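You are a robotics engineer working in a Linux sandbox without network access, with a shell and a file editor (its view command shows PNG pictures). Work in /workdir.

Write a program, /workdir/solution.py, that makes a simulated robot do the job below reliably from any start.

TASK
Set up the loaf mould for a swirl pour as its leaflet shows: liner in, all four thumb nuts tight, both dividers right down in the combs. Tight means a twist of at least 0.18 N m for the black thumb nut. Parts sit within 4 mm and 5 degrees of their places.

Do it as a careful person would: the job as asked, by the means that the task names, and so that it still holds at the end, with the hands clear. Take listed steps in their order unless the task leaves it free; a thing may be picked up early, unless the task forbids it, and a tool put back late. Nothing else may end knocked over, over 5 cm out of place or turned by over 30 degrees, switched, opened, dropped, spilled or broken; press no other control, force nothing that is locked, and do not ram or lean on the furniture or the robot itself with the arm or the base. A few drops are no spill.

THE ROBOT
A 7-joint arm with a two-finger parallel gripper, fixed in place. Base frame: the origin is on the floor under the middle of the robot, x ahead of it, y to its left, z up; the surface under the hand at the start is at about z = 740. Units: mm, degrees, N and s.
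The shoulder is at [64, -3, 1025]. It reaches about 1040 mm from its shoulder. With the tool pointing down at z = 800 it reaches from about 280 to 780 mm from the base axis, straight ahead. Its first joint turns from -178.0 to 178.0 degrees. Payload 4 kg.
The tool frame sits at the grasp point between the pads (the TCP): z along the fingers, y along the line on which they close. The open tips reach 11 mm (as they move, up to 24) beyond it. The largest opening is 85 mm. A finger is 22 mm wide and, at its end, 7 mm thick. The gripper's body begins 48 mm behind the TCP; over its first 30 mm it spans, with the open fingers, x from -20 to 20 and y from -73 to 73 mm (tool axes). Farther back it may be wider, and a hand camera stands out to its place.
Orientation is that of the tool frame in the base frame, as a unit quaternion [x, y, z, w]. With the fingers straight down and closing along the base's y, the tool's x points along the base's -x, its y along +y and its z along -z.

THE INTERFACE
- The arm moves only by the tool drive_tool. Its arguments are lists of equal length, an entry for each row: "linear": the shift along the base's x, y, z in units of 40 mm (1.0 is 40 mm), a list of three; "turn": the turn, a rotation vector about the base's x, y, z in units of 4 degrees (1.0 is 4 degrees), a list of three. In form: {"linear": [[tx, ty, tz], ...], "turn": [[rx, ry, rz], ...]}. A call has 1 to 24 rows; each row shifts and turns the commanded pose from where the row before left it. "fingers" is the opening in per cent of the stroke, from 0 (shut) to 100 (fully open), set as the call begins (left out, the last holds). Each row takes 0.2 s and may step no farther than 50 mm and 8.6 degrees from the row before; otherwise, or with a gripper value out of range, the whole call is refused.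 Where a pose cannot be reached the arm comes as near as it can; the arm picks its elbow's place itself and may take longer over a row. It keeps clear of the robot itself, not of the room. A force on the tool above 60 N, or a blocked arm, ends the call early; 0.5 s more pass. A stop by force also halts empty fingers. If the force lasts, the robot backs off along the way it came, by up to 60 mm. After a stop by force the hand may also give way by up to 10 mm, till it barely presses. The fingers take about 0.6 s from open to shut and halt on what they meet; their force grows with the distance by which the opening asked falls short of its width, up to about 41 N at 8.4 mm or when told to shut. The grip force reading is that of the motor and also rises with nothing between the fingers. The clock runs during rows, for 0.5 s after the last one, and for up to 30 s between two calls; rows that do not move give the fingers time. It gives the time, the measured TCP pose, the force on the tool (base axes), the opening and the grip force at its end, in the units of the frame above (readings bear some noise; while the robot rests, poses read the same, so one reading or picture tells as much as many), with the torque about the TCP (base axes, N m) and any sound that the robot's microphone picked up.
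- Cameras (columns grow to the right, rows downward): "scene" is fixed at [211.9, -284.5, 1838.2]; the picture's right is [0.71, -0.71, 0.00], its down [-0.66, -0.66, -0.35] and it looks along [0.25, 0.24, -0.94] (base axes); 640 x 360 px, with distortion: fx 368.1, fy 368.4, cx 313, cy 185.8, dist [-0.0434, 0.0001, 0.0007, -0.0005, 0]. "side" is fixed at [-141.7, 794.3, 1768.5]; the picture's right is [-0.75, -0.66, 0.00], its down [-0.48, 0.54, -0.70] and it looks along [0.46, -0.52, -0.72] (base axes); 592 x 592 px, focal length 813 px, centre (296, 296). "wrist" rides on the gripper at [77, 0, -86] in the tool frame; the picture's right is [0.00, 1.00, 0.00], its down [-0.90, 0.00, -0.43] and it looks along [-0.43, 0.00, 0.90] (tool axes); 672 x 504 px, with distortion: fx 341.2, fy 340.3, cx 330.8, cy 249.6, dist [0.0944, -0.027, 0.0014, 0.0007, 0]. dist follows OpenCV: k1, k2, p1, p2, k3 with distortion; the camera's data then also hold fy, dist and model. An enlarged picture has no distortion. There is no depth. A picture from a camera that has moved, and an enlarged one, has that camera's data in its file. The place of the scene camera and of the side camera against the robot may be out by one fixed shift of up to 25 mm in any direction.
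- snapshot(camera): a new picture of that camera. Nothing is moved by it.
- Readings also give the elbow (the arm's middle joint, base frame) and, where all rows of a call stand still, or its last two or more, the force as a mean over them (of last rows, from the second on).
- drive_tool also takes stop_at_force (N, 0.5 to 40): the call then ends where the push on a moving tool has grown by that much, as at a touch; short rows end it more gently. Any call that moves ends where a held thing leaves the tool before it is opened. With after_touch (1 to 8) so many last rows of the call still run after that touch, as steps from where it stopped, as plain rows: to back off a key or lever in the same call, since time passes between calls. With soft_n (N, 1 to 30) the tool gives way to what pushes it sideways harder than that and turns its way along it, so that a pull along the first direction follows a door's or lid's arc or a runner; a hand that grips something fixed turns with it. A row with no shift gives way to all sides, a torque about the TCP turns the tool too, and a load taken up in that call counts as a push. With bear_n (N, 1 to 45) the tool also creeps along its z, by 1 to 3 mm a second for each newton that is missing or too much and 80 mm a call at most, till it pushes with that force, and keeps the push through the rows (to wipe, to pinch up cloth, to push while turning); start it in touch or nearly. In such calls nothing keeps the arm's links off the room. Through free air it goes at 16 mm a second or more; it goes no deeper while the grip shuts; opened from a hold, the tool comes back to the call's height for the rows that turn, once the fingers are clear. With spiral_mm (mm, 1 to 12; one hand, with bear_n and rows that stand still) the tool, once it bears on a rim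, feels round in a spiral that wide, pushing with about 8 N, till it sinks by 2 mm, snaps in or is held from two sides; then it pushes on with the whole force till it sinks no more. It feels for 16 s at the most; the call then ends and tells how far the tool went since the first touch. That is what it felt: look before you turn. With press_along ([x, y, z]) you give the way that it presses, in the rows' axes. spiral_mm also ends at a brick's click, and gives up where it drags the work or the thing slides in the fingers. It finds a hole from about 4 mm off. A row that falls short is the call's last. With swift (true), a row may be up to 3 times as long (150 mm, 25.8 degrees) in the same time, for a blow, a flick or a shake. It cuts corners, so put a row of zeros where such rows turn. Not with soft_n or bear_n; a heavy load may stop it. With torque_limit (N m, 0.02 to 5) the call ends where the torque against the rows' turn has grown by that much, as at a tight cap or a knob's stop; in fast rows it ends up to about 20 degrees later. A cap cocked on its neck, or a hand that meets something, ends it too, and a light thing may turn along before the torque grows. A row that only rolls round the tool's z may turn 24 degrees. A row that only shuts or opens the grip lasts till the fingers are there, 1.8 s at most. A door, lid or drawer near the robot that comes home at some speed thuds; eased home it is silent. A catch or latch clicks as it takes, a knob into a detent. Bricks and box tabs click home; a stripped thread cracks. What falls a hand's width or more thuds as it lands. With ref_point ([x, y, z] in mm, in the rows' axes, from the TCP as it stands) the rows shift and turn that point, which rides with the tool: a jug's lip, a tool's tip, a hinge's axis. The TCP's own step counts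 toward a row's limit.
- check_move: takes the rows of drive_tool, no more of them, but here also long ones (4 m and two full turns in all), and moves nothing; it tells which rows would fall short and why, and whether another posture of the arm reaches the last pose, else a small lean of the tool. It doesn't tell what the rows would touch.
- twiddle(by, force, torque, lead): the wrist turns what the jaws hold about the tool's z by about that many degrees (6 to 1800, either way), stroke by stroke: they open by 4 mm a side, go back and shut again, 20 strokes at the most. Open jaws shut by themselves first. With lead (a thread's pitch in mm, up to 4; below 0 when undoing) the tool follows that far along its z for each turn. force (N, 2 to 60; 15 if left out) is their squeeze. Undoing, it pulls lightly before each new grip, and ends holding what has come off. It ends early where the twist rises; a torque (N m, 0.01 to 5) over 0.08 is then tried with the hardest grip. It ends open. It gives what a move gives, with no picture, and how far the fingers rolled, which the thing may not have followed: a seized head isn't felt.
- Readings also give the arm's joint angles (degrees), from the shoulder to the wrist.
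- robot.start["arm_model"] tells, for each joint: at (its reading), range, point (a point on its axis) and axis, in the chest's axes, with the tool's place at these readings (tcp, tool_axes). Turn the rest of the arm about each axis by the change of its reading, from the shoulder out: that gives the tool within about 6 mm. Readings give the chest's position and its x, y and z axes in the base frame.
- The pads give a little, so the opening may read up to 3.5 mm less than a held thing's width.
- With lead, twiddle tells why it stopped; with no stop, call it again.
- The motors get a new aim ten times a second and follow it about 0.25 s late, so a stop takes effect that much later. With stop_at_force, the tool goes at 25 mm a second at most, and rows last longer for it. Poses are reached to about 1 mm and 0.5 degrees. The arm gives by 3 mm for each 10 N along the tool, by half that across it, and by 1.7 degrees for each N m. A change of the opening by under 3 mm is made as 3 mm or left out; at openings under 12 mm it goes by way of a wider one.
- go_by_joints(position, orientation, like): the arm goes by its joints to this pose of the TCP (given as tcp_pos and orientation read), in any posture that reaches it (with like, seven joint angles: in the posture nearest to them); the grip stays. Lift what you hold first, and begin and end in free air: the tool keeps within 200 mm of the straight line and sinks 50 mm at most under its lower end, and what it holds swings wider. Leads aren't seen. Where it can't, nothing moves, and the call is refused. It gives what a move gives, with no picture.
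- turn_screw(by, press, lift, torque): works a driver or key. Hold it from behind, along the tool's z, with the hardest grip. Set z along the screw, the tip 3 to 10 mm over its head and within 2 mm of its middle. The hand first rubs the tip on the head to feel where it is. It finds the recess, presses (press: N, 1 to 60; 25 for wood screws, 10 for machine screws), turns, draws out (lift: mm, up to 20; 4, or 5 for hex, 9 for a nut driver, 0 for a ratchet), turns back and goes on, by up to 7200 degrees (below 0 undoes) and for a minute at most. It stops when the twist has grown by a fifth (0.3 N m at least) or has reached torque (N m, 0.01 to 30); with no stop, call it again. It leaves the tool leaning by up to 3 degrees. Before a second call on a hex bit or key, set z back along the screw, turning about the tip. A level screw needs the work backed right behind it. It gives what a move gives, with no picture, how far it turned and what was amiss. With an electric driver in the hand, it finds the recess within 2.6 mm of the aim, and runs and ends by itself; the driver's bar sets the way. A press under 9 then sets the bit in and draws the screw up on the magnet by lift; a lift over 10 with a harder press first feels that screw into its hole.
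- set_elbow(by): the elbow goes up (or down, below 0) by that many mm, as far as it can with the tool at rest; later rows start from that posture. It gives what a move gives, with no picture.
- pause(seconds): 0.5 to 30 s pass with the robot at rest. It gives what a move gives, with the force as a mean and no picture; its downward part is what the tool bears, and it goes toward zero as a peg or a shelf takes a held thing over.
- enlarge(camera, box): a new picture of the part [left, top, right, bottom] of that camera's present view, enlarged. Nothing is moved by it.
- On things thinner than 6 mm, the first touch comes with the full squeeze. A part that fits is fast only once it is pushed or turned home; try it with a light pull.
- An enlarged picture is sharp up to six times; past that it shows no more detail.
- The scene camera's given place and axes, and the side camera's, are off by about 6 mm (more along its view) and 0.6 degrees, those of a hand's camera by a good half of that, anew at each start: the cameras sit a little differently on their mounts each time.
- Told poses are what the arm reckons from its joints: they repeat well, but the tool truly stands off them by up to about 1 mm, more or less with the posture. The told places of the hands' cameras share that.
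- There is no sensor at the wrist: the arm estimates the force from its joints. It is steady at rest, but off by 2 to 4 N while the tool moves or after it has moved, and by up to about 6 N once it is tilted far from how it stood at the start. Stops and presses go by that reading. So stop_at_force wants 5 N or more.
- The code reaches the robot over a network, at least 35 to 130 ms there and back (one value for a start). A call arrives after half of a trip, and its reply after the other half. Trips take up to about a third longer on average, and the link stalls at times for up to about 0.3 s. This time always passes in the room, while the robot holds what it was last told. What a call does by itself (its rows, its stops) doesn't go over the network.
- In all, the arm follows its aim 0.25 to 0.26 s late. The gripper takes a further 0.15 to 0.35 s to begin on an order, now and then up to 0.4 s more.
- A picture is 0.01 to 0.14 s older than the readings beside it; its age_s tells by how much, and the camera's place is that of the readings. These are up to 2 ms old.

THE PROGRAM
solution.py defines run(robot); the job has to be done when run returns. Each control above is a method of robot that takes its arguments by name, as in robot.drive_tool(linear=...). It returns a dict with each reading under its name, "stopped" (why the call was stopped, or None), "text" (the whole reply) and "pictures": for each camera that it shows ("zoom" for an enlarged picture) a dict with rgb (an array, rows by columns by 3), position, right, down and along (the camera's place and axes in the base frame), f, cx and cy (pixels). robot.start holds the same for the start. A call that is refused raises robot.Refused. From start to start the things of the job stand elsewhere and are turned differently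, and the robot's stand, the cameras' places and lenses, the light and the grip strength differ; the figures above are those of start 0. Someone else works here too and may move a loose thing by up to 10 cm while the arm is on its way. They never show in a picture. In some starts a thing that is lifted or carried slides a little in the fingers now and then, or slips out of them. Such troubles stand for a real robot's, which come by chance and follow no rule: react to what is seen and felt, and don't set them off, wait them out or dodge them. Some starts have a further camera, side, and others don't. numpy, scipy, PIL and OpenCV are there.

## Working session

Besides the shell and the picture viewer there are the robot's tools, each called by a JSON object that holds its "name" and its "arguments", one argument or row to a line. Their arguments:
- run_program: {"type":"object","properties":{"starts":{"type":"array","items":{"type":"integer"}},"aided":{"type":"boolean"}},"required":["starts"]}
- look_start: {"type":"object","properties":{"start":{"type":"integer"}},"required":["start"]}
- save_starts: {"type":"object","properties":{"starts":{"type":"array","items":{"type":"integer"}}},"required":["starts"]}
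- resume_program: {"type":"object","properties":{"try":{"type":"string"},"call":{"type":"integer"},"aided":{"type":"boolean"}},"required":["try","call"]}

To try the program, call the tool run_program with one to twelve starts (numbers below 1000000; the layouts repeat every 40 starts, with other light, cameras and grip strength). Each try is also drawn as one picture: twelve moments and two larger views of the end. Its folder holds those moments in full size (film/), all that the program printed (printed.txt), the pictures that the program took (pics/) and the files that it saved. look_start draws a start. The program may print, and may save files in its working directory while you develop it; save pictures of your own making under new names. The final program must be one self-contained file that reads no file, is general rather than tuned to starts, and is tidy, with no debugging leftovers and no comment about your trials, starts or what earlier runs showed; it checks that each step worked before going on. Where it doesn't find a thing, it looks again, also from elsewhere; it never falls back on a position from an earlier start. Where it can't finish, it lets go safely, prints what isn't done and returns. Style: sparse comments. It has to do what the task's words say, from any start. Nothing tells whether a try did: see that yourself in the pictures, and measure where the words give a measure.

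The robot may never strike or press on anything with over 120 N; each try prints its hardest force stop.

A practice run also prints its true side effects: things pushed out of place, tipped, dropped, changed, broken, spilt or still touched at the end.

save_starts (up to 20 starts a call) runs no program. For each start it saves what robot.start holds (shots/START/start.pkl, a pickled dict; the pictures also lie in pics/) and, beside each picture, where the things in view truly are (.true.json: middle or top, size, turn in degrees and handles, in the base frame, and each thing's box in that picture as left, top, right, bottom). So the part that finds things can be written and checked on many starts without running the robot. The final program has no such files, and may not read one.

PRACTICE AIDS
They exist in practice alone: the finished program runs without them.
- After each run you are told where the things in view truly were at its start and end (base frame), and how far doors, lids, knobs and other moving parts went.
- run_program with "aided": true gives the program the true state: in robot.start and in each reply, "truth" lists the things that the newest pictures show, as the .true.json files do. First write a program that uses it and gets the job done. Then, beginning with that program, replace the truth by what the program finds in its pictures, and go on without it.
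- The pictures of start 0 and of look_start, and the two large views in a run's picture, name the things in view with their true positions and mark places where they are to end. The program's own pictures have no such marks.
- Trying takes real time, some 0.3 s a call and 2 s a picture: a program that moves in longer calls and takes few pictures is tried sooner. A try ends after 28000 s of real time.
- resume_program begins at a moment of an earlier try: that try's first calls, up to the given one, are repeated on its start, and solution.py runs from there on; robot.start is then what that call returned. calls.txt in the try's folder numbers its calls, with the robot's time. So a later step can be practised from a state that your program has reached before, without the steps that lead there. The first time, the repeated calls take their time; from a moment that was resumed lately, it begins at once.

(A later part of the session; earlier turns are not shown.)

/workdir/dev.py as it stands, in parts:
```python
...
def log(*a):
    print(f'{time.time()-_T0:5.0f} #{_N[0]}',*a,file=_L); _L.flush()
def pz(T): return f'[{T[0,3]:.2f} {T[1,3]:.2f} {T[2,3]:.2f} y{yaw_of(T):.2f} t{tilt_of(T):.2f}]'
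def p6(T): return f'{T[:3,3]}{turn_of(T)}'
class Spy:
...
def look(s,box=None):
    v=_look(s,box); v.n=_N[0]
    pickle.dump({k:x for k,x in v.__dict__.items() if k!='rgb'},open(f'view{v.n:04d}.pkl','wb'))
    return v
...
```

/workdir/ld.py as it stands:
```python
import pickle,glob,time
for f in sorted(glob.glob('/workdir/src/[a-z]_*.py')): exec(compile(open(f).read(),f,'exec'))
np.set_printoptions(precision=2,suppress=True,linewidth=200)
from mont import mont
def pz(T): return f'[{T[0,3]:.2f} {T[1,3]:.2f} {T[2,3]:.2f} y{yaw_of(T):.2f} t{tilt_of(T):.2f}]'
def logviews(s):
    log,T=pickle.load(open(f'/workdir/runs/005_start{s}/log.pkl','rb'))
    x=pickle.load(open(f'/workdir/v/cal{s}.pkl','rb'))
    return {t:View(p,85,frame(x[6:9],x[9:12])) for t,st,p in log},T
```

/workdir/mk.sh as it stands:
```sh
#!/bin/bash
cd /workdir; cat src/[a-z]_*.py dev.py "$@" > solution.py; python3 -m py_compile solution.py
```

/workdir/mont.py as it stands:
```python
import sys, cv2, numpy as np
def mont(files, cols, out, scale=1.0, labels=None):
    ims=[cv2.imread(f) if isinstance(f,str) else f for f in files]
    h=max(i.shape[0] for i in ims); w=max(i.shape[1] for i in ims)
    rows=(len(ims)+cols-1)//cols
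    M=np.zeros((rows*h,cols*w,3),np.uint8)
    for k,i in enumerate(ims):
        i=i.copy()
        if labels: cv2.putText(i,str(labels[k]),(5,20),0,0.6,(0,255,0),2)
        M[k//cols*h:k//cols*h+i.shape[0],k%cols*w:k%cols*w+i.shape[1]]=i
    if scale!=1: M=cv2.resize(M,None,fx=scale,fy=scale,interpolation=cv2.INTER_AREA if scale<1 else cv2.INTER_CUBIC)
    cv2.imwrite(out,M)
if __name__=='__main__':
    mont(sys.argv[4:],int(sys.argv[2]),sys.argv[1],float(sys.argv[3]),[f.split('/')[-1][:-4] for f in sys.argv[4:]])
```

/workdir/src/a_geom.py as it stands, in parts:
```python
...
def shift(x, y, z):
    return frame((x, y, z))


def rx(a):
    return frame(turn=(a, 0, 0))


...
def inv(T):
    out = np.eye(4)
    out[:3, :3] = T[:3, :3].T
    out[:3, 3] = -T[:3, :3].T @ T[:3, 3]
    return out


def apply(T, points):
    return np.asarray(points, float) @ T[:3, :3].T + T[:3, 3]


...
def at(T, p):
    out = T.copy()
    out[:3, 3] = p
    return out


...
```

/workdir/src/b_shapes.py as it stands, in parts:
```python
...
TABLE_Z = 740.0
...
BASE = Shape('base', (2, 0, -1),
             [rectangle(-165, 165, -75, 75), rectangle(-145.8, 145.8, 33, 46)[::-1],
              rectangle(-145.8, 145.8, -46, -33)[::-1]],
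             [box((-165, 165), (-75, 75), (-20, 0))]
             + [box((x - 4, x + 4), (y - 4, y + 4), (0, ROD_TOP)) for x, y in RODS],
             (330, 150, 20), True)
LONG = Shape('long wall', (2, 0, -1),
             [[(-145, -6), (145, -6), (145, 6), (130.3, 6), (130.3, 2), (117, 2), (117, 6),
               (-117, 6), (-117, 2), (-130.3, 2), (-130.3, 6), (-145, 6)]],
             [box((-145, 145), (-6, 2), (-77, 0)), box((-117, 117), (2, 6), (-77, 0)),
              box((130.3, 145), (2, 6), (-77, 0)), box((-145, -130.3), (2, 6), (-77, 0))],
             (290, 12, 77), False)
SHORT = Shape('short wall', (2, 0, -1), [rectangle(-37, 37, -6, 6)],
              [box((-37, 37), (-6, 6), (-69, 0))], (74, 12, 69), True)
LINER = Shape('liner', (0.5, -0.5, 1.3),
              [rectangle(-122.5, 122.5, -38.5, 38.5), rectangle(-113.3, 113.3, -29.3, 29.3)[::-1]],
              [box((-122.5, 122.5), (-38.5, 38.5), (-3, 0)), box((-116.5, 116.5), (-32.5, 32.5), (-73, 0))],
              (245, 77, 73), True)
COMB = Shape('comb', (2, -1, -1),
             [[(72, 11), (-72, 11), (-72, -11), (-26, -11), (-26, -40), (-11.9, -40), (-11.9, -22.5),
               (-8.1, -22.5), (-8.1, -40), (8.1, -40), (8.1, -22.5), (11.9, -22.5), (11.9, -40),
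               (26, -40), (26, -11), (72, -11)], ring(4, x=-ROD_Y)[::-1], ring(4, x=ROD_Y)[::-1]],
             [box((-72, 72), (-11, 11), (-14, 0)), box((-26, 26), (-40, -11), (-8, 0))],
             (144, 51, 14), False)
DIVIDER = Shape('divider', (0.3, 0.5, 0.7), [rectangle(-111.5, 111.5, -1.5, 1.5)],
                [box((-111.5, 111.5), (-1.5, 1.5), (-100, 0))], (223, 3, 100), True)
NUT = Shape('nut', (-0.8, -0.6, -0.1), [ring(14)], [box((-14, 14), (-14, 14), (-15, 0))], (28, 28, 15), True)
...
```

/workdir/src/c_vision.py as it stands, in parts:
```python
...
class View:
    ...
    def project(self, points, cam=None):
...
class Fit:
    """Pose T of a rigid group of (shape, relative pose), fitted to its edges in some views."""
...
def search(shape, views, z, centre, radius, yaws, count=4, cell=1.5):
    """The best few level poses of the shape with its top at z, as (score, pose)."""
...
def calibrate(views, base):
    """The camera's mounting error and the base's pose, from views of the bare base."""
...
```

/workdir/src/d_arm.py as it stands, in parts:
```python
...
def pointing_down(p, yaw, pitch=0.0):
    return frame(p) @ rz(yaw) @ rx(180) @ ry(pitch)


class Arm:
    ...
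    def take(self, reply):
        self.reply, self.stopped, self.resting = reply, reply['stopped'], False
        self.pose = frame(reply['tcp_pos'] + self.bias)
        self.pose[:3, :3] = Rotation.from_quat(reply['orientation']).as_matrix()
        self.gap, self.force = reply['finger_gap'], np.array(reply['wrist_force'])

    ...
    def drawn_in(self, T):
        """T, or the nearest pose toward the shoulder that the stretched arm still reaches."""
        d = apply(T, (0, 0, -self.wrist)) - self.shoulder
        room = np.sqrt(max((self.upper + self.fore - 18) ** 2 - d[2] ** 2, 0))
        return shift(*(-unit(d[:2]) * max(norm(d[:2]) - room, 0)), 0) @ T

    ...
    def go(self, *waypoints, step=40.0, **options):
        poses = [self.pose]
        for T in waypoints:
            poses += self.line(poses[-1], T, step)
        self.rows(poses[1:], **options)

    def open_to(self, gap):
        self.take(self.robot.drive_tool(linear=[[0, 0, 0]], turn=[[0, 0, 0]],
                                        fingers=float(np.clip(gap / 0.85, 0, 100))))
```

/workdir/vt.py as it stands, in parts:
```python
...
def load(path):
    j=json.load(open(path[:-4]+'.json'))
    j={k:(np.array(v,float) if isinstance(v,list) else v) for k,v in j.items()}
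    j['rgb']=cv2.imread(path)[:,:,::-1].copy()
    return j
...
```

View /workdir/v/m1.png

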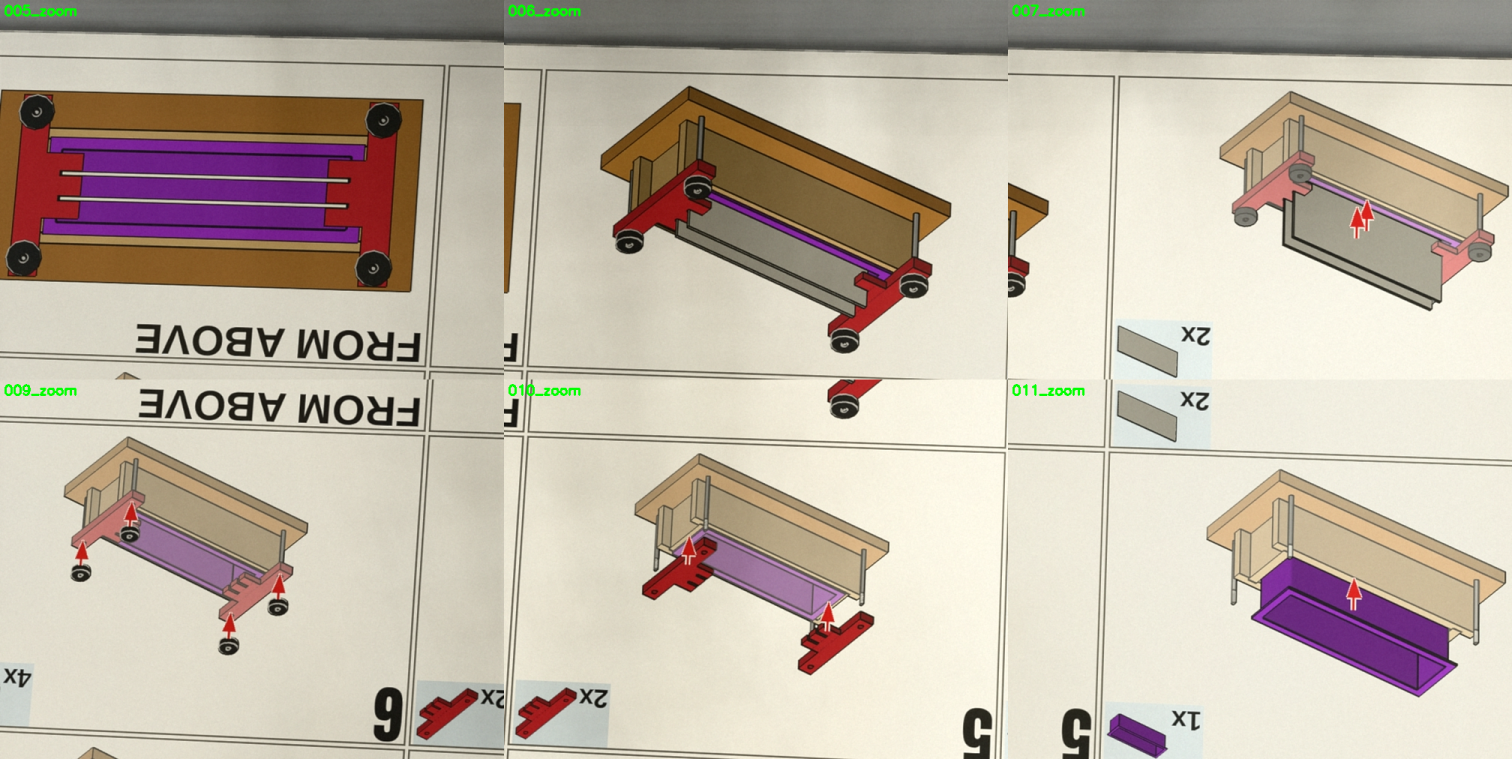

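View /workdir/v/m2.png

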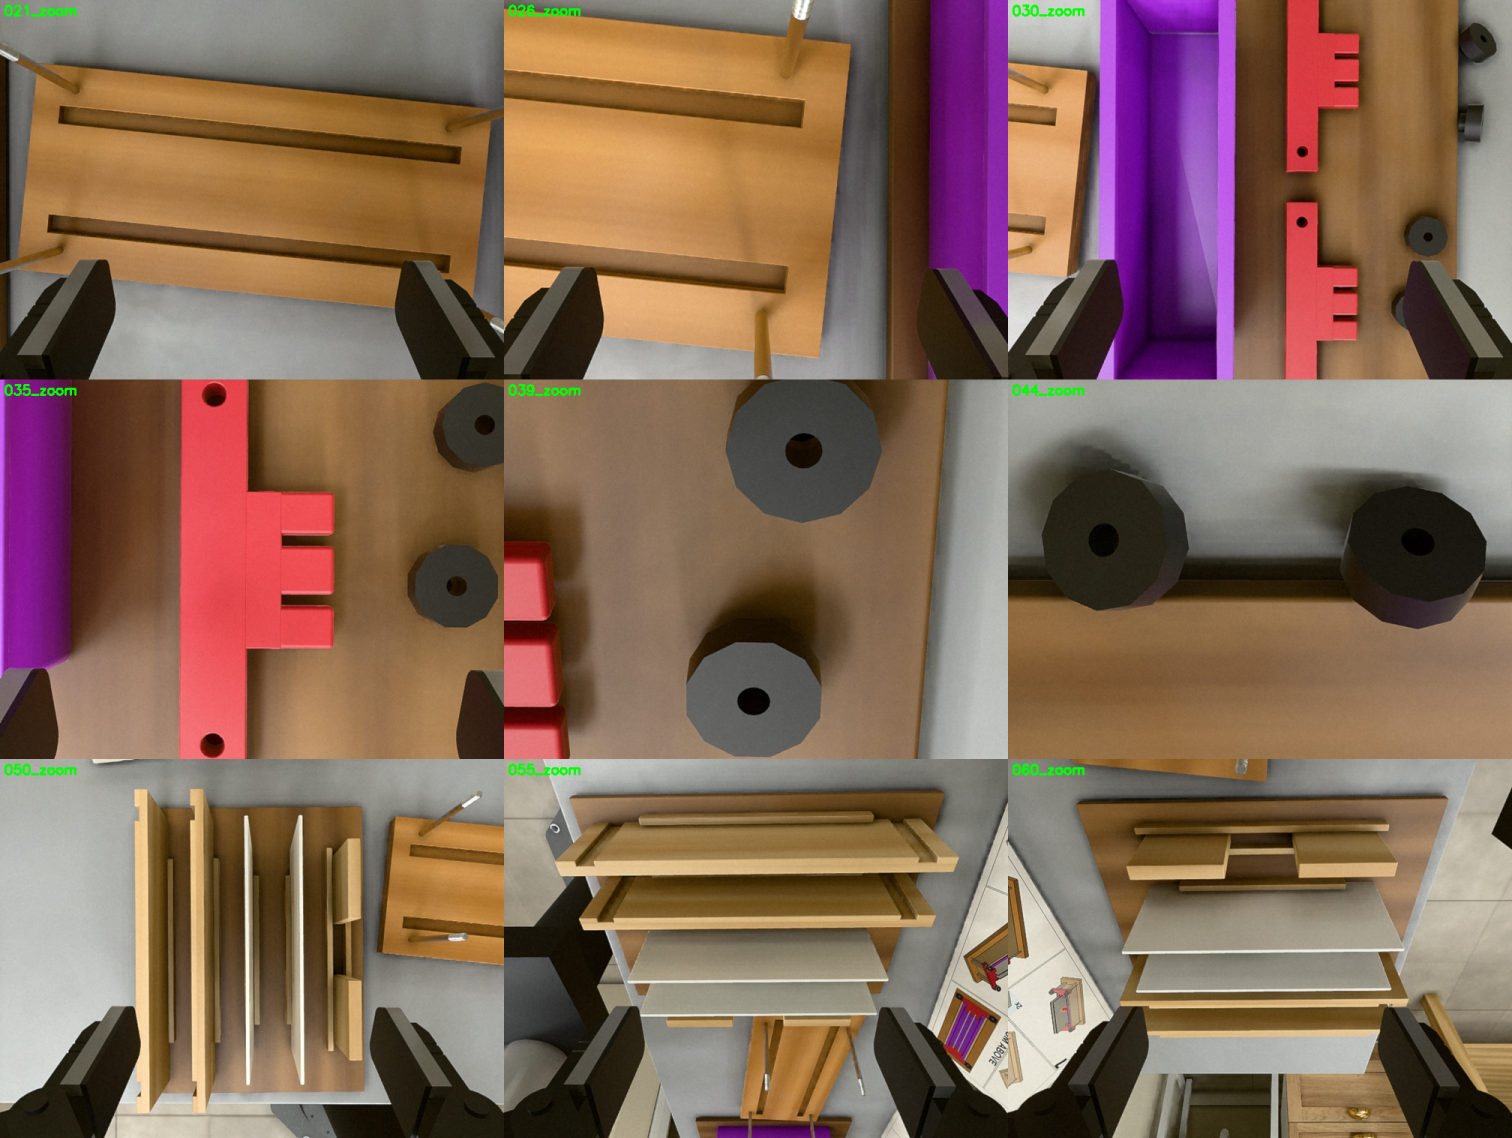

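```bash
cd /workdir && cat > /tmp/a.py <<'E'
exec(open('/workdir/ld.py').read())
out=pickle.load(open('/workdir/runs/008_start0/grid.pkl','rb'))
for name,D in out:
    if name not in('z','xy'): continue
    p0=D[0][1]
    print(name)
    for c,h,_,j in D[:21]:
        d=(h-p0)[:3,3]; print(c[:3],d,d-c[:3])
E
python3 /tmp/a.py
```

```text
xy
[0. 0. 0.] [0. 0. 0.] [0. 0. 0.]
[ 0.05  1.8  -0.  ] [-0.1   1.79 -0.2 ] [-0.15 -0.01 -0.2 ]
[ 1.31 -0.36  0.  ] [ 1.5   0.49 -0.1 ] [ 0.19  0.86 -0.1 ]
[-0.68  1.15 -0.  ] [-0.61  1.85 -0.48] [ 0.07  0.7  -0.48]
[-1.19 -0.95  0.  ] [-1.42 -0.79 -0.49] [-0.23  0.16 -0.49]
[1.85 0.9  0.  ] [ 2.11  0.7  -0.41] [ 0.26 -0.2  -0.41]
[ 0.06 -1.54  0.  ] [ 0.17 -0.91 -0.37] [ 0.11  0.63 -0.37]
[-1.84  0.11 -0.  ] [-1.99  0.05 -0.59] [-0.15 -0.06 -0.59]
[ 0.37 -0.96  0.  ] [-0.01 -0.9  -0.19] [-0.38  0.06 -0.19]
[-1.41  1.28  0.  ] [-1.03  1.5  -0.78] [ 0.38  0.22 -0.78]
[-1.23 -1.67  0.  ] [-1.3  -1.52 -0.7 ] [-0.06  0.16 -0.7 ]
[-0.9  -1.97  0.  ] [-1.29 -1.52 -0.6 ] [-0.39  0.46 -0.6 ]
[-1.14  0.56  0.  ] [-1.42  0.59 -0.68] [-0.28  0.03 -0.68]
[ 1.58 -0.31  0.  ] [ 1.42 -0.33 -0.61] [-0.16 -0.02 -0.61]
[1.31 1.54 0.  ] [ 1.7   1.37 -0.49] [ 0.39 -0.17 -0.49]
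[ 1.33 -1.75  0.  ] [ 1.19 -1.92 -0.79] [-0.13 -0.17 -0.79]
[ 0.77 -1.29 -0.  ] [ 0.51 -1.24 -0.59] [-0.26  0.04 -0.59]
[-1.58  0.53 -0.  ] [-1.51  0.39 -0.99] [ 0.07 -0.14 -0.99]
[1.47 0.53 0.  ] [ 1.18  0.17 -0.88] [-0.29 -0.36 -0.88]
[ 1.98 -1.03 -0.  ] [ 1.29 -0.92 -0.88] [-0.7   0.1  -0.88]
[ 0.79 -1.49 -0.  ] [ 0.41 -1.4  -0.91] [-0.38  0.08 -0.91]
z
[0. 0. 0.] [0. 0. 0.] [0. 0. 0.]
[ 0.   -0.   -0.33] [ 0.01  0.   -0.01] [0.01 0.   0.33]
[-0.   -0.    0.13] [ 0.01  0.   -0.01] [ 0.01  0.   -0.14]
[-0.    0.    0.57] [ 0.01  0.01 -0.01] [ 0.01  0.01 -0.58]
[-0.   -0.   -1.45] [ 0.11 -0.1  -1.11] [ 0.11 -0.1   0.34]
[ 0.    0.   -0.31] [ 0.11 -0.1  -1.11] [ 0.11 -0.1  -0.8 ]
[-0.    0.   -1.37] [ 0.11 -0.1  -1.11] [ 0.11 -0.1   0.26]
[ 0.    0.   -1.99] [ 0.11 -0.18 -1.81] [ 0.11 -0.18  0.18]
[-0.    0.   -0.94] [ 0.07 -0.1  -0.97] [ 0.07 -0.1  -0.03]
[0.   0.   1.22] [-0.01 -0.19  0.8 ] [-0.01 -0.19 -0.42]
[0.   0.   1.62] [ 0.   -0.09  0.8 ] [ 0.   -0.09 -0.82]
[ 0.   -0.   -0.94] [ 0.11 -0.32 -0.9 ] [ 0.11 -0.32  0.04]
[-0.   -0.   -0.76] [ 0.21 -0.33 -0.9 ] [ 0.21 -0.33 -0.14]
[-0.    0.    1.11] [-0.03  0.04  0.92] [-0.03  0.04 -0.19]
[ 0.    0.   -0.31] [ 0.02  0.12 -0.12] [0.02 0.12 0.19]
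[-0.   -0.   -0.98] [ 0.1  -0.09 -0.8 ] [ 0.1  -0.09  0.18]
[-0.   -0.    0.87] [-0.23 -0.1   0.33] [-0.23 -0.1  -0.54]
[ 0.    0.   -0.37] [-0.3  -0.02 -0.69] [-0.3  -0.02 -0.33]
[-0.   -0.    0.14] [-0.4  -0.02 -0.69] [-0.4  -0.02 -0.83]
[-0.    0.   -0.68] [-0.41 -0.02 -0.69] [-0.41 -0.02 -0.01]
[-0.    0.    1.86] [-0.11 -0.01  1.31] [-0.11 -0.01 -0.55]
```

```bash
cd /workdir && cat > src/e_job.py <<'E'

# ---------------------------------------------------------------- the job

CLEAR_Z = 885.0
SAME = np.eye(4)


class Job:
    def __init__(self, robot):
        self.robot, self.arm = robot, Arm(robot)
        self.base, self.placed = None, []
        self.held, self.grip = None, SAME

    def mould(self):
        return [(BASE, SAME)] + self.placed

    def travel(self, T):
        arm = self.arm
        z = CLEAR_Z + (self.held.size[2] if self.held else 25)
        lifted = [arm.drawn_in(at(P, (*P[:2, 3], max(P[2, 3], z)))) for P in (arm.pose, T)]
        arm.go(*lifted)
        if abs(arm.reply['joint angles'][2]) > 15:
            arm.take(self.robot.set_elbow(by=300))
        arm.go(T)

    def survey(self):
        arm = self.arm
        arm.go(at(arm.pose, (*arm.pose[:2, 3], 1100)), pointing_down((440, -60, 1150), 0, 25.5))
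        views = [arm.look()]
        _, base = search(BASE, views, TABLE_Z + 20, (500, -60), 250, np.arange(0, 180, 1.5), 1)[0]
        base = Fit([(BASE, SAME)], base, views, (5, 5, 5, .3, .3, 2)).T
        for lift, yaw, pitch in ((190, 90, 0), (190, 0, 0), (190, -90, 0), (130, -90, 25), (130, 0, 25), (130, 90, 25)):
            self.travel(arm.drawn_in(pointing_down(base[:3, 3] + (0, 0, lift), yaw, pitch)))
            views.append(arm.look())
        arm.mend, self.base, quality = calibrate(views, base)
        log('cal', p6(arm.mend), pz(self.base), quality)
E
cat >> dev.py <<'E'
SH={s.name:s for s in (BASE,LONG,SHORT,LINER,COMB,DIVIDER,NUT)}
def save(j,tag):
    st=dict(mend=j.arm.mend,bias=j.arm.bias,base=j.base,placed=[(s.name,T) for s,T in j.placed],held=j.held and j.held.name,grip=j.grip,n=_N[0])
    pickle.dump(st,open(f'st_{tag}.pkl','wb')); log('SAVE',tag,_N[0])
def restore(j,f):
    st=pickle.load(open(f,'rb')); j.arm.mend,j.arm.bias,j.base,j.grip=st['mend'],st['bias'],st['base'],st['grip']
    j.placed=[(SH[n],T) for n,T in st['placed']]; j.held=SH.get(st['held']); _N[0]=st['n']; j.arm.take(j.arm.reply)
def draw(fit,name,scale=2):
    ims={}
    for view,pts,pix,nor in fit.marks:
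        im=ims.setdefault(id(view),cv2.resize(view.rgb[...,::-1],None,fx=scale,fy=scale,interpolation=cv2.INTER_CUBIC))
        q=view.project(apply(fit.T,pts)); r=((q-pix)*nor).sum(1)
        for a,e in zip(q,r): cv2.circle(im,tuple(np.rint(((a+.5)*scale-.5)*16).astype(int).tolist()),24,(0,255,0) if abs(e)<.8 else (0,0,255),-1,cv2.LINE_AA,4)
    for k,im in enumerate(ims.values()): cv2.imwrite(f'{name}_{k}.jpg',im)
def pf(f): return f'{pz(f.T)} sh{f.share:.2f}/{f.seen} sg{f.sigma}'
E
cat > e6.py <<'E'
def run(robot):
    robot=Spy(robot); j=Job(robot); a=j.arm
    j.survey(); save(j,'cal')
    j.travel(pointing_down((470,250,1100),0,25.5)); v=a.look(); t=time.time()
    c=search(LONG,[v],828,(520,290),220,np.arange(0,360,1.5),3); log('search',time.time()-t)
    fs=[Fit([(LONG,SAME)],T,[v],(3,3,1,.3,.3,1)) for s,T in c]
    for (s,T),f in zip(c,fs): log(s,pf(f))
    W=fs[0].T
    G=shift(45,0,4)@rx(180)
    a.open_to(85); j.travel(shift(0,0,70)@W@G); v=a.look(); f=Fit([(LONG,SAME)],W,[v],(3,3,1,.3,.3,1)); log(pf(f)); draw(f,'hover'); W=f.T
    a.open_to(24); a.go(shift(0,0,30)@W@G); a.go(W@G,stop_at_force=10); v=a.look()
    a.open_to(0); v=a.look(); j.held,j.grip=LONG,inv(v.hand)@W
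    def inhand(tag):
        v=a.look(); f=Fit([(LONG,SAME)],v.hand@inv(G),[v],(3,1,3,.1,2,1),widths=(20,10,4,2)); draw(f,tag); j.grip=inv(v.hand)@f.T
        log(tag,p6(rx(180)@j.grip),pf(f)); return v
    inhand('h0'); a.go(shift(0,0,30)@a.pose,step=10); inhand('h1'); save(j,'held')
    R=j.base@shift(0,-39.5,69)
    j.travel(shift(0,0,60)@R@inv(j.grip)); v1=inhand('h2')
    f=Fit(j.mould(),j.base,[v1],(3,3,1,.1,.1,1),[(v1.hand@j.grip,LONG.boxes,1)]); log('base',pf(f)); draw(f,'b1')
    a.go(shift(0,0,12)@R@inv(j.grip)); v2=inhand('h3')
    f=Fit(j.mould(),j.base,[v2],(3,3,1,.1,.1,1),[(v2.hand@j.grip,LONG.boxes,1)]); log('base',pf(f)); draw(f,'b2')
    log('rel',p6(inv(f.T)@v2.hand@j.grip)); j.base=f.T
    save(j,'hover')
    R=j.base@shift(0,-39.5,69)
    a.go(shift(0,0,-2)@R@inv(j.grip),stop_at_force=8,step=5); v2=inhand('h4')
    f=Fit(j.mould(),j.base,[v2],(3,3,1,.1,.1,1),[(v2.hand@j.grip,LONG.boxes,1)]); log('base',pf(f)); log('rel',p6(inv(f.T)@v2.hand@j.grip))
E
./mk.sh e6.py
```

```text
(no output)
```

{"name": "run_program", "arguments": {
  "starts": [0],
  "aided": true
}}

```text
start 0: the program ran to its end; ended at 85 s after 66 calls; force stops 0; side effects: lm side1 is still touched; picture: runs/009_start0/film.png
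truly, at the start (base frame, mm): grooved mould base middle [476.0, -32.0, 798.0], turned -95.0 degrees; purple mould liner middle [452.0, -275.0, 787.0], turned -90.0 degrees; long mould wall middle [419.0, 380.0, 789.0], turned 1.0 degrees; short mould wall middle [356.0, 186.0, 785.0], turned -89.0 degrees; red comb clamp middle [369.0, -373.0, 758.0], turned -90.0 degrees; swirl divider middle [420.0, 284.0, 801.0], turned 1.0 degrees; long mould wall middle [419.0, 330.0, 789.0], turned 1.0 degrees; short mould wall middle [486.0, 188.0, 785.0], turned -89.0 degrees; red comb clamp middle [535.0, -373.0, 758.0], turned -90.0 degrees; swirl divider middle [420.0, 239.0, 801.0], turned 1.0 degrees; black thumb nut middle [364.0, -438.0, 758.0], turned -76.0 degrees; black thumb nut middle [417.0, -447.0, 758.0], turned 0.0 degrees; black thumb nut middle [499.0, -483.0, 752.0], turned 162.0 degrees; black thumb nut middle [558.0, -487.0, 750.0], turned -63.0 degrees; slotted parts board middle [420.0, 282.0, 753.0], turned -89.0 degrees
truly, at the end (base frame, mm): grooved mould base middle [476.0, -32.0, 798.0], turned -95.0 degrees; purple mould liner middle [452.0, -275.0, 787.0], turned -90.0 degrees; long mould wall middle [419.0, 380.0, 789.0], turned 1.0 degrees; short mould wall middle [356.0, 186.0, 785.0], turned -89.0 degrees; red comb clamp middle [369.0, -373.0, 758.0], turned -90.0 degrees; swirl divider middle [420.0, 284.0, 801.0], turned 1.0 degrees; long mould wall middle [516.0, -36.0, 791.0], turned 85.0 degrees; short mould wall middle [486.0, 188.0, 785.0], turned -89.0 degrees; red comb clamp middle [535.0, -373.0, 758.0], turned -90.0 degrees; swirl divider middle [420.0, 239.0, 801.0], turned 1.0 degrees; black thumb nut middle [364.0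, -438.0, 758.0], turned -76.0 degrees; black thumb nut middle [417.0, -447.0, 758.0], turned 0.0 degrees; black thumb nut middle [499.0, -483.0, 752.0], turned 162.0 degrees; black thumb nut middle [558.0, -487.0, 750.0], turned -63.0 degrees; slotted parts board middle [420.0, 282.0, 753.0], turned -89.0 degrees; loaf mould leaflet middle [749.0, 263.0, 873.0], turned -84.0 degrees
```

```bash
cd /workdir && cut -c1-260 runs/009_start0/log.txt; cd runs/009_start0; python3 ../../mont.py ../../v/m1.png 2 0.6 hover_0.jpg h1_0.jpg b1_0.jpg b2_0.jpg
```

```text
    3 #1    . drive_tool 24 [ 109.16 -348.01   70.03] {} t 5.4 [425.3, -14.5, 1144.1] F [-0.8, 0.7, -0.3] M [-0.12, -0.11, 0.0] g 85.2 0.0 j [ 18  -9  25 100  -8  68  31] 
    4 #2    . drive_tool 3 [ 14.7 -45.5   5.9] {} t 6.6 [439.5, -59.3, 1150.3] F [-1.4, 0.2, 1.0] M [-0.11, -0.1, -0.1] g 85.2 0.1 j [ 13 -10  21 101  -1  63   9] 
    5 #3    . pause 0  {'seconds': 0.5} t 7.7 [439.5, -59.4, 1150.3] F [-1.4, 0.3, 0.9] M [-0.11, -0.12, -0.09] g 85.2 0.2 j [ 13 -10  21 101   0  63  10]  mean force: [-1.4, 0.26, 0.9]
    9 #5    . drive_tool 16 [  34.76   24.23 -204.41] {} t 12.8 [474.2, -35.6, 945.5] F [-0.3, -0.7, -1.2] M [0.0, -0.03, 0.07] g 85.2 0.0 j [ 12  21  23 101 -10  60 104] 
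   10 #6    . set_elbow 0  {'by': 300} t 13.7 [474.2, -35.6, 946.0] F [-0.3, -0.6, -1.4] M [0.0, -0.02, 0.06] g 85.2 0.1 j [ 12  21  23 101 -10  60 104]  out of reach, approached as far as the arm can: row 1
   10 #7    . drive_tool 1 [ 0.06  0.43 -0.11] {} t 14.6 [474.0, -35.4, 946.0] F [-0.6, -0.4, -1.4] M [-0.06, -0.05, 0.0] g 85.2 0.1 j [ 12  21  23 102  -9  59 104] 
   11 #8    . pause 0  {'seconds': 0.5} t 15.7 [474.1, -35.5, 946.0] F [-0.5, -0.5, -1.3] M [-0.06, -0.07, -0.01] g 85.2 0.1 j [ 12  21  23 102  -9  59 104]  mean force: [-0.57, -0.46, -1.32]
   13 #10    . drive_tool 13 [ 0.65  0.67 -0.29] {} t 19.0 [475.0, -34.2, 946.0] F [-1.1, 0.7, 0.6] M [-0.27, -0.18, 0.0] g 85.2 0.1 j [ 26  24  43 102 -19  61  24] 
   14 #11    . set_elbow 0  {'by': 300} t 20.3 [475.2, -34.0, 946.1] F [-0.4, 1.1, 0.5] M [-0.25, 0.0, -0.04] g 85.2 0.0 j [ 20  22  34 102 -14  60  19]  out of reach, approached as far as the arm can: row 1
   15 #12    . drive_tool 1 [-0.45 -0.83 -0.39] {} t 21.1 [474.6, -34.6, 946.3] F [-0.1, 0.8, 1.0] M [-0.2, 0.11, 0.05] g 85.2 0.1 j [ 20  22  34 102 -14  60  19] 
   15 #13    . pause 0  {'seconds': 0.5} t 22.2 [474.5, -34.6, 946.1] F [-0.2, 0.8, 0.9] M [-0.21, 0.12, 0.04] g 85.2 0.0 j [ 20  22  34 102 -14  60  19]  mean force: [-0.2, 0.8, 0.94]
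   18 #15    . drive_tool 13 [ 0.   -0.49 -0.  ] {} t 25.6 [474.6, -34.1, 945.1] F [-0.9, 0.3, -0.3] M [-0.21, -0.31, 0.09] g 85.2 0.1 j [ 34  28  56 102 -25  64 -60] 
   19 #16    . set_elbow 0  {'by': 300} t 27.1 [474.7, -34.5, 945.3] F [-1.5, 0.6, 0.1] M [-0.17, -0.36, 0.01] g 85.2 0.0 j [ 23  23  38 102 -16  61 -69]  out of reach, approached as far as the arm can: row 1
   19 #17    . drive_tool 1 [-0.2  -0.59  0.8 ] {} t 27.9 [474.9, -34.8, 946.5] F [-1.6, 0.7, 0.0] M [-0.24, -0.35, 0.08] g 85.2 0.1 j [ 23  23  38 102 -16  61 -69] 
   20 #18    . pause 0  {'seconds': 0.5} t 29.0 [474.8, -34.8, 946.5] F [-1.7, 0.7, 0.1] M [-0.26, -0.33, 0.06] g 85.2 0.1 j [ 23  23  38 102 -16  61 -69]  mean force: [-1.69, 0.68, 0.08]
   22 #20    . drive_tool 5 [ -0.43  -0.26 -36.37] {} t 31.0 [474.1, -35.8, 909.2] F [-0.3, 0.7, 0.3] M [-0.32, -0.08, 0.09] g 85.2 0.1 j [ 45  32  47 106   2  51 -94] 
   23 #21    . set_elbow 0  {'by': 300} t 32.4 [474.5, -35.7, 909.4] F [-0.5, 0.3, 0.0] M [-0.02, -0.14, -0.03] g 85.2 0.1 j [  35   29   32  106   13   52 -104]  out of reach, approached as far as the arm can: row 1
   23 #22    . drive_tool 1 [ -0.13   0.64 -23.28] {} t 33.4 [473.9, -34.7, 886.6] F [-0.7, -0.1, -0.3] M [-0.11, -0.06, 0.07] g 85.2 0.1 j [  35   31   32  108   12   49 -105] 
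   24 #23    . pause 0  {'seconds': 0.5} t 34.5 [473.9, -34.6, 886.9] F [-0.9, -0.2, -0.4] M [-0.1, -0.07, 0.11] g 85.2 0.1 j [  35   31   32  108   12   49 -105]  mean force: [-0.89, -0.24, -0.29]
   26 #25    . drive_tool 13 [ 0.51 -0.03 23.09] {} t 38.0 [474.5, -34.7, 910.1] F [0.0, 0.7, 1.3] M [-0.14, 0.08, -0.01] g 85.2 0.1 j [-29  14 -26 129  18  14 -12] 
   27 #26    . set_elbow 0  {'by': 300} t 38.9 [474.3, -34.8, 909.7] F [-0.1, 0.8, 1.3] M [-0.15, 0.04, -0.02] g 85.2 0.1 j [-29  14 -26 129  18  14 -12]  out of reach, approached as far as the arm can: row 1
   28 #27    . drive_tool 1 [  0.11   0.17 -23.73] {} t 39.9 [474.1, -34.6, 886.2] F [-0.9, 0.2, -0.5] M [-0.08, -0.26, -0.08] g 85.2 0.1 j [-24  17 -20 131  22   9 -15] 
   28 #28    . pause 0  {'seconds': 0.5} t 41.2 [474.3, -34.6, 886.4] F [-0.9, 0.2, -0.5] M [-0.07, -0.27, -0.11] g 85.2 0.0 j [-24  17 -20 131  22   9 -15]  mean force: [-0.92, 0.23, -0.48]
   31 #30    . drive_tool 14 [ 0.2  -0.38 23.82] {} t 44.8 [474.2, -34.8, 910.0] F [0.3, 0.9, -0.5] M [-0.13, 0.04, 0.09] g 85.2 0.0 j [-62  53 -74  99  29  63  74] 
   33 #31    . set_elbow 0  {'by': 300} t 47.6 [474.2, -34.6, 909.7] F [-0.2, 1.4, -0.3] M [-0.19, 0.01, -0.03] g 85.2 0.0 j [-35  31 -20 100 -16  59 117]  out of reach, approached as far as the arm can: row 1
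   33 #32    . drive_tool 1 [  0.3   -0.38 -23.5 ] {} t 48.4 [474.8, -35.2, 886.6] F [-1.2, 0.3, 0.3] M [0.0, -0.16, 0.05] g 85.2 0.1 j [-35  33 -19 102 -16  56 118] 
   34 #33    . pause 0  {'seconds': 0.5} t 49.5 [474.7, -35.2, 886.9] F [-1.4, 0.4, 0.3] M [-0.03, -0.17, 0.02] g 85.2 0.0 j [-35  33 -19 102 -16  56 118]  mean force: [-1.25, 0.34, 0.3]
   35 #34 cal [-0.42 -0.25 -3.6 ][ 0.13 -0.31 -0.12] [476.24 -32.11 760.00 y84.49 t0.10] 0.9957264957264957
   35 #34 SAVE cal 34
   37 #35    . drive_tool 13 [ -5.24 285.65 213.16] {} t 54.0 [469.6, 250.1, 1098.5] F [-1.8, -0.6, 0.7] M [-0.14, -0.2, 0.12] g 85.2 0.0 j [ 61   9  22  93  15  60 -45] 
   38 #36    . set_elbow 0  {'by': 300} t 54.9 [469.4, 250.1, 1098.7] F [-2.0, -0.3, 0.6] M [-0.18, -0.25, 0.08] g 85.2 0.0 j [ 61   9  22  93  15  60 -45]  out of reach, approached as far as the arm can: row 1
   39 #37    . drive_tool 1 [0.06 0.35 1.36] {} t 55.9 [469.9, 250.4, 1100.8] F [-0.5, -1.4, 1.0] M [-0.02, -0.03, 0.08] g 85.2 0.1 j [ 60   9  22  93  14  59 -45] 
   39 #38    . pause 0  {'seconds': 0.5} t 57.0 [469.9, 250.4, 1100.7] F [-0.6, -1.4, 1.1] M [-0.01, -0.03, 0.08] g 85.2 0.1 j [ 60   9  22  93  14  59 -45]  mean force: [-0.57, -1.36, 1.03]
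   41 #39 search 0.7712993621826172
   41 #39 0.48997606549944195 [419.19 329.51 828.02 y0.53 t0.04] sh1.00/65 sg[0.28 0.24 0.98 0.3  0.3  0.11]
   41 #39 0.42099769228980655 [635.53 221.02 827.86 y95.86 t0.04] sh0.50/105 sg[0.82 0.33 0.98 0.3  0.3  0.12]
   41 #39 0.3699969337100074 [418.51 379.46 828.10 y0.50 t0.03] sh1.00/54 sg[0.3  0.37 0.98 0.3  0.3  0.15]
   41 #40    . drive_tool 1 [0 0 0] {'fingers': 100.0} t 58.7 [469.9, 250.3, 1100.7] F [-0.5, -1.4, 1.0] M [-0.02, -0.02, 0.09] g 85.2 0.1 j [ 60   9  22  93  14  59 -45]  mean force: [-0.57, -1.39, 1.02]
   43 #41    . drive_tool 7 [  -5.97   80.34 -190.57] {} t 60.7 [463.5, 331.6, 909.7] F [-0.8, 0.2, -1.4] M [-0.01, -0.27, -0.15] g 85.2 0.0 j [ 47  36  13  83  -9  63 -32] 
   43 #42    . drive_tool 1 [ 0.43 -0.96 -7.52] {} t 61.6 [463.9, 329.6, 901.2] F [-1.3, -0.1, -1.7] M [0.01, -0.3, -0.01] g 85.2 0.1 j [ 47  36  13  84  -9  61 -31] 
   44 #43    . pause 0  {'seconds': 0.5} t 62.7 [463.8, 330.2, 902.1] F [-1.3, 0.0, -1.8] M [0.0, -0.31, -0.01] g 85.2 0.1 j [ 47  36  13  84  -9  61 -31]  mean force: [-1.36, -0.02, -1.75]
   45 #44 [419.21 329.59 828.55 y0.54 t0.25] sh1.00/74 sg[0.1  0.06 0.7  0.3  0.26 0.03]
   45 #45    . drive_tool 1 [0 0 0] {'fingers': 28.235294117647058} t 64.4 [463.7, 330.2, 902.0] F [-1.3, 0.0, -1.7] M [0.01, -0.31, -0.01] g 24.8 0.0 j [ 47  36  13  84  -9  61 -31]  mean force: [-1.34, 0.0, -1.77]
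   46 #46    . drive_tool 1 [  0.16   0.72 -39.13] {} t 65.2 [464.6, 331.2, 863.5] F [-0.1, 1.5, -0.7] M [-0.35, -0.04, -0.08] g 24.8 0.1 j [ 47  39  13  86  -9  55 -31] 
   47 #47    . drive_tool 1 [ -0.74  -0.28 -30.63] {'stop_at_force': 10} t 67.1 [463.2, 330.2, 832.6] F [-0.8, 1.6, -1.0] M [-0.25, -0.08, 0.03] g 24.8 0.1 j [ 46  41  12  89 -10  51 -30] 
   48 #48    . pause 0  {'seconds': 0.5} t 68.2 [463.6, 330.4, 832.4] F [-0.9, 1.3, -1.1] M [-0.18, -0.18, 0.0] g 24.8 0.1 j [ 46  41  12  89 -10  51 -30]  mean force: [-0.77, 1.55, -1.0]
   50 #50    . drive_tool 1 [0 0 0] {'fingers': 0.0} t 69.7 [463.4, 330.2, 832.1] F [-0.8, 1.1, -0.9] M [-0.17, -0.17, -0.06] g 12.0 40.8 j [ 46  41  12  89 -10  51 -30]  mean force: [-0.87, 1.18, -0.87]
   51 #51    . pause 0  {'seconds': 0.5} t 70.9 [463.4, 330.2, 832.1] F [-0.9, 1.1, -0.9] M [-0.16, -0.12, -0.03] g 12.0 41.0 j [ 46  41  12  89 -10  51 -30]  mean force: [-0.86, 1.11, -0.86]
   53 #53 h0 [-44.48   0.16  -3.83][-0.    0.21 -0.11] [419.39 329.54 827.70 y0.55 t0.19] sh0.77/31 sg[0.12 0.25 2.1  0.1  1.07 0.12]
   55 #54    . drive_tool 4 [ 0.  0. 30.] {} t 72.7 [463.7, 330.8, 862.4] F [-0.4, -0.3, -1.7] M [0.05, -0.19, -0.04] g 12.0 40.8 j [ 47  39  12  87  -9  55 -31] 
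   56 #55    . pause 0  {'seconds': 0.5} t 73.8 [463.6, 330.6, 861.9] F [-0.5, -0.3, -1.4] M [0.05, -0.21, -0.04] g 12.0 40.5 j [ 47  39  12  87  -9  55 -31]  mean force: [-0.47, -0.34, -1.44]
   57 #56 h1 [-44.51   0.24  -3.19][-0.    0.23 -0.14] [419.61 329.67 858.34 y0.52 t0.26] sh0.74/31 sg[0.12 0.25 2.1  0.1  1.07 0.12]
   57 #56 SAVE held 56
   61 #57    . drive_tool 14 [  55.9  -321.43  100.1 ] {} t 77.3 [519.4, 9.4, 962.2] F [0.1, 1.4, -2.4] M [-0.15, -0.14, -0.11] g 12.0 40.8 j [ 0 25 -1 90  1 65 83] 
   62 #58    . drive_tool 2 [  0.1   -0.23 -69.91] {} t 78.3 [520.0, 8.9, 892.8] F [-1.1, 1.2, -1.0] M [-0.11, -0.26, -0.09] g 12.0 40.8 j [ 1 30  0 97  0 53 84] 
   63 #59    . pause 0  {'seconds': 0.5} t 79.5 [519.8, 9.0, 892.6] F [-0.9, 1.3, -1.6] M [-0.15, -0.27, -0.1] g 12.0 40.5 j [ 1 30  0 97  0 53 84]  mean force: [-0.88, 1.33, -1.56]
   64 #60 h2 [-43.83   0.51  -6.39][ 0.    1.93 -0.18] [515.77 -35.21 885.97 y84.53 t1.93] sh0.52/33 sg[0.23 0.26 2.2  0.1  1.25 0.13]
   64 #60 base [476.37 -32.30 759.91 y84.50 t0.08] sh1.00/88 sg[0.12 0.09 0.21 0.09 0.09 0.05]
   65 #61    . drive_tool 2 [ -0.19  -0.8  -43.57] {} t 80.7 [519.6, 8.7, 848.7] F [-1.3, -0.5, -1.2] M [0.15, -0.18, 0.1] g 12.0 40.8 j [ -2  33  -2 101  -2  46  86] 
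   67 #62    . pause 0  {'seconds': 0.5} t 81.8 [519.6, 8.5, 849.2] F [-1.3, -0.6, -1.3] M [0.18, -0.17, 0.1] g 12.0 41.2 j [ -1  33  -2 101  -2  46  86]  mean force: [-1.29, -0.5, -1.28]
   67 #63 h3 [-44.29   0.14  -4.52][-0.    0.47 -0.05] [515.79 -35.97 842.98 y84.75 t1.58] sh0.90/31 sg[0.08 0.23 2.04 0.1  1.05 0.12]
   67 #63 base [476.37 -32.29 760.18 y84.51 t0.09] sh1.00/75 sg[0.11 0.11 0.19 0.09 0.09 0.06]
   67 #63 rel [ -0.02 -39.65  82.78][-0.22 -1.65  0.24]
   67 #63 SAVE hover 63
   69 #64    . drive_tool 4 [  0.08   0.15 -17.05] {'stop_at_force': 8} t 83.4 [519.8, 8.7, 833.1] F [0.6, -0.5, 2.4] M [-0.04, 0.23, 0.04] g 12.0 40.5 j [  0  35   0 101   0  44  84] 
   71 #65    . pause 0  {'seconds': 0.5} t 84.5 [519.8, 8.7, 833.1] F [0.9, -0.2, 2.5] M [0.19, 0.21, 0.13] g 12.0 40.9 j [  0  35   0 101   0  44  84]  mean force: [0.88, -0.12, 2.3]
   72 #66 h4 [-44.27   0.13  -4.2 ][-0.    0.53 -0.05] [515.70 -35.83 828.44 y84.56 t0.26] sh0.94/31 sg[0.08 0.23 2.05 0.1  1.04 0.12]
   72 #66 base [476.15 -31.90 760.13 y84.48 t0.08] sh0.99/74 sg[0.09 0.11 0.17 0.09 0.08 0.06]
   72 #66 rel [ -0.18 -39.81  68.28][-0.04  0.18  0.09]
```

View /workdir/v/m1.png

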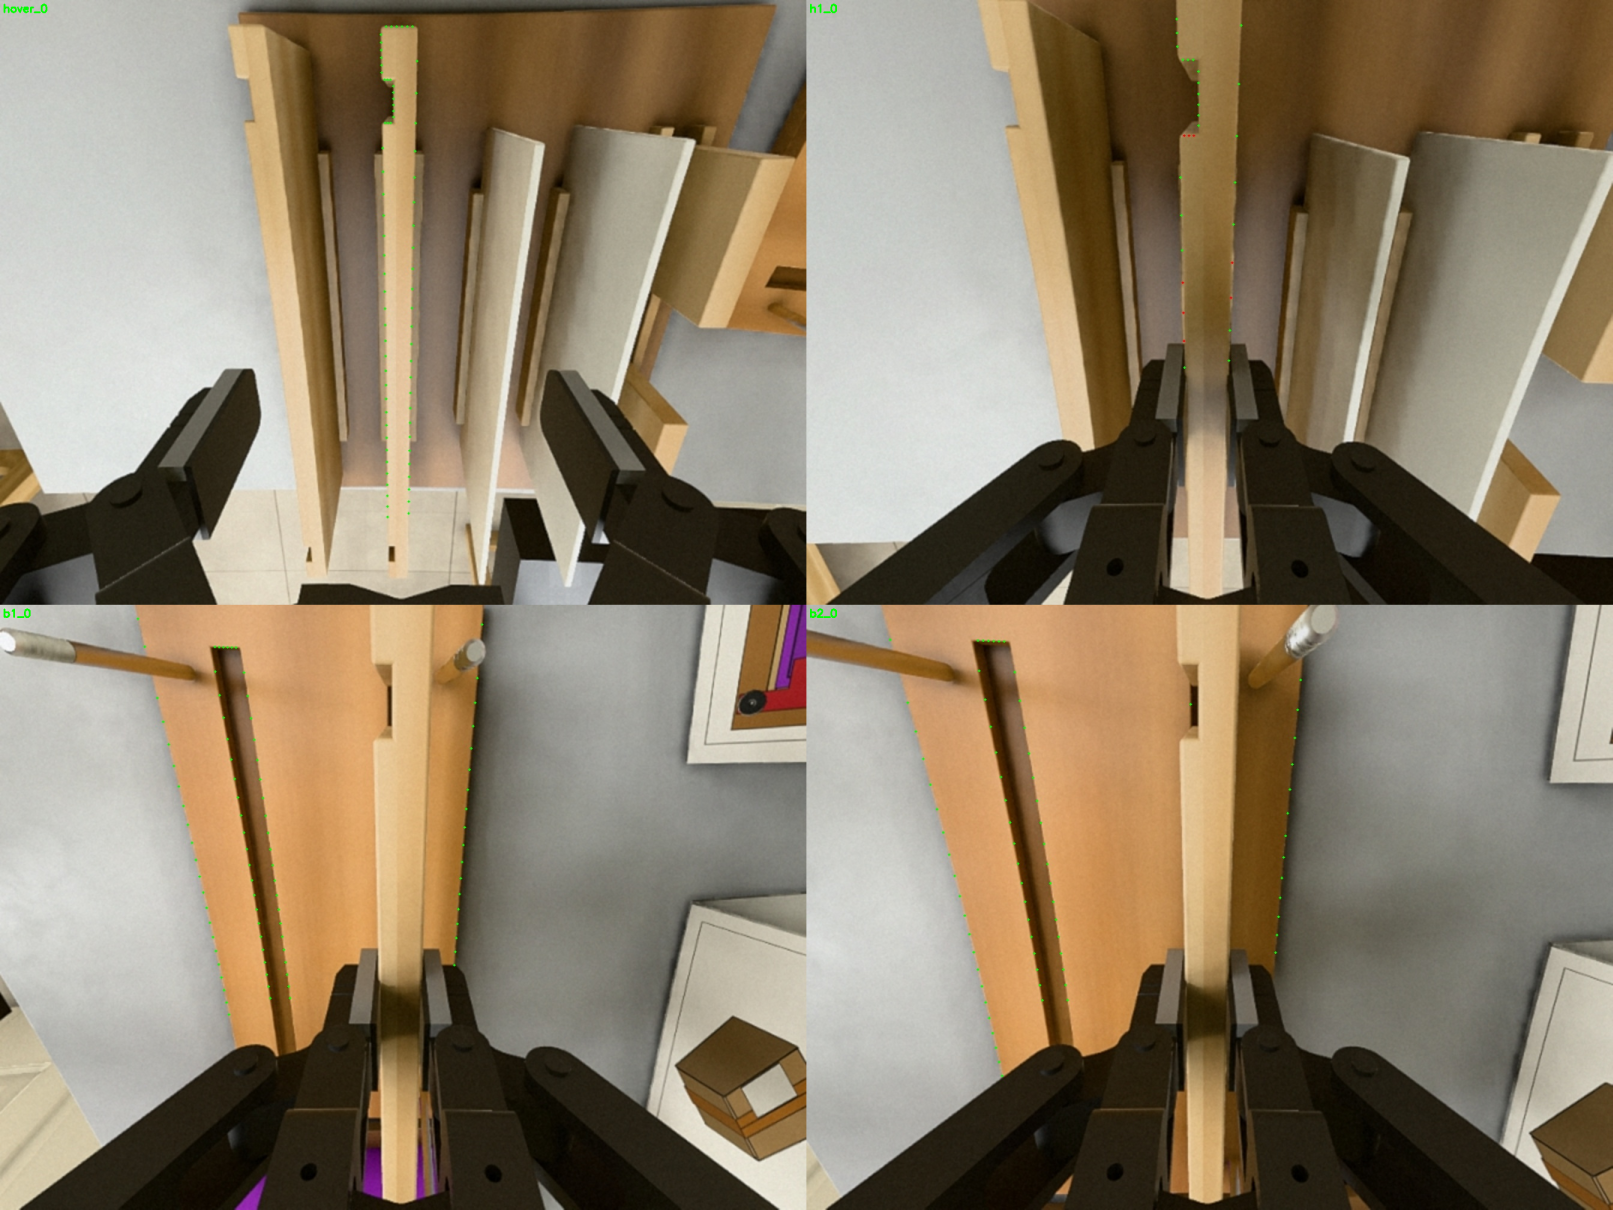

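```bash
cd /workdir && ls runs/009_start0/pics; python3 - <<'E'
import cv2,glob
from mont import mont
fs=sorted(glob.glob('runs/009_start0/pics/*wrist.png'))[-5:]
mont([cv2.resize(cv2.imread(f)[0:200,290:380],None,fx=3.5,fy=3.5,interpolation=cv2.INTER_CUBIC) for f in fs],5,'v/m1.png')
E
```

```text
000_scene.json
000_scene.png
000_side.json
000_side.png
000_wrist.json
000_wrist.png
005_wrist.json
005_wrist.png
011_wrist.json
011_wrist.png
017_wrist.json
017_wrist.png
023_wrist.json
023_wrist.png
029_wrist.json
029_wrist.png
035_wrist.json
035_wrist.png
041_wrist.json
041_wrist.png
047_wrist.json
047_wrist.png
053_wrist.json
053_wrist.png
059_wrist.json
059_wrist.png
062_wrist.json
062_wrist.png
063_wrist.json
063_wrist.png
067_wrist.json
067_wrist.png
072_wrist.json
072_wrist.png
075_wrist.json
075_wrist.png
079_wrist.json
079_wrist.png
```

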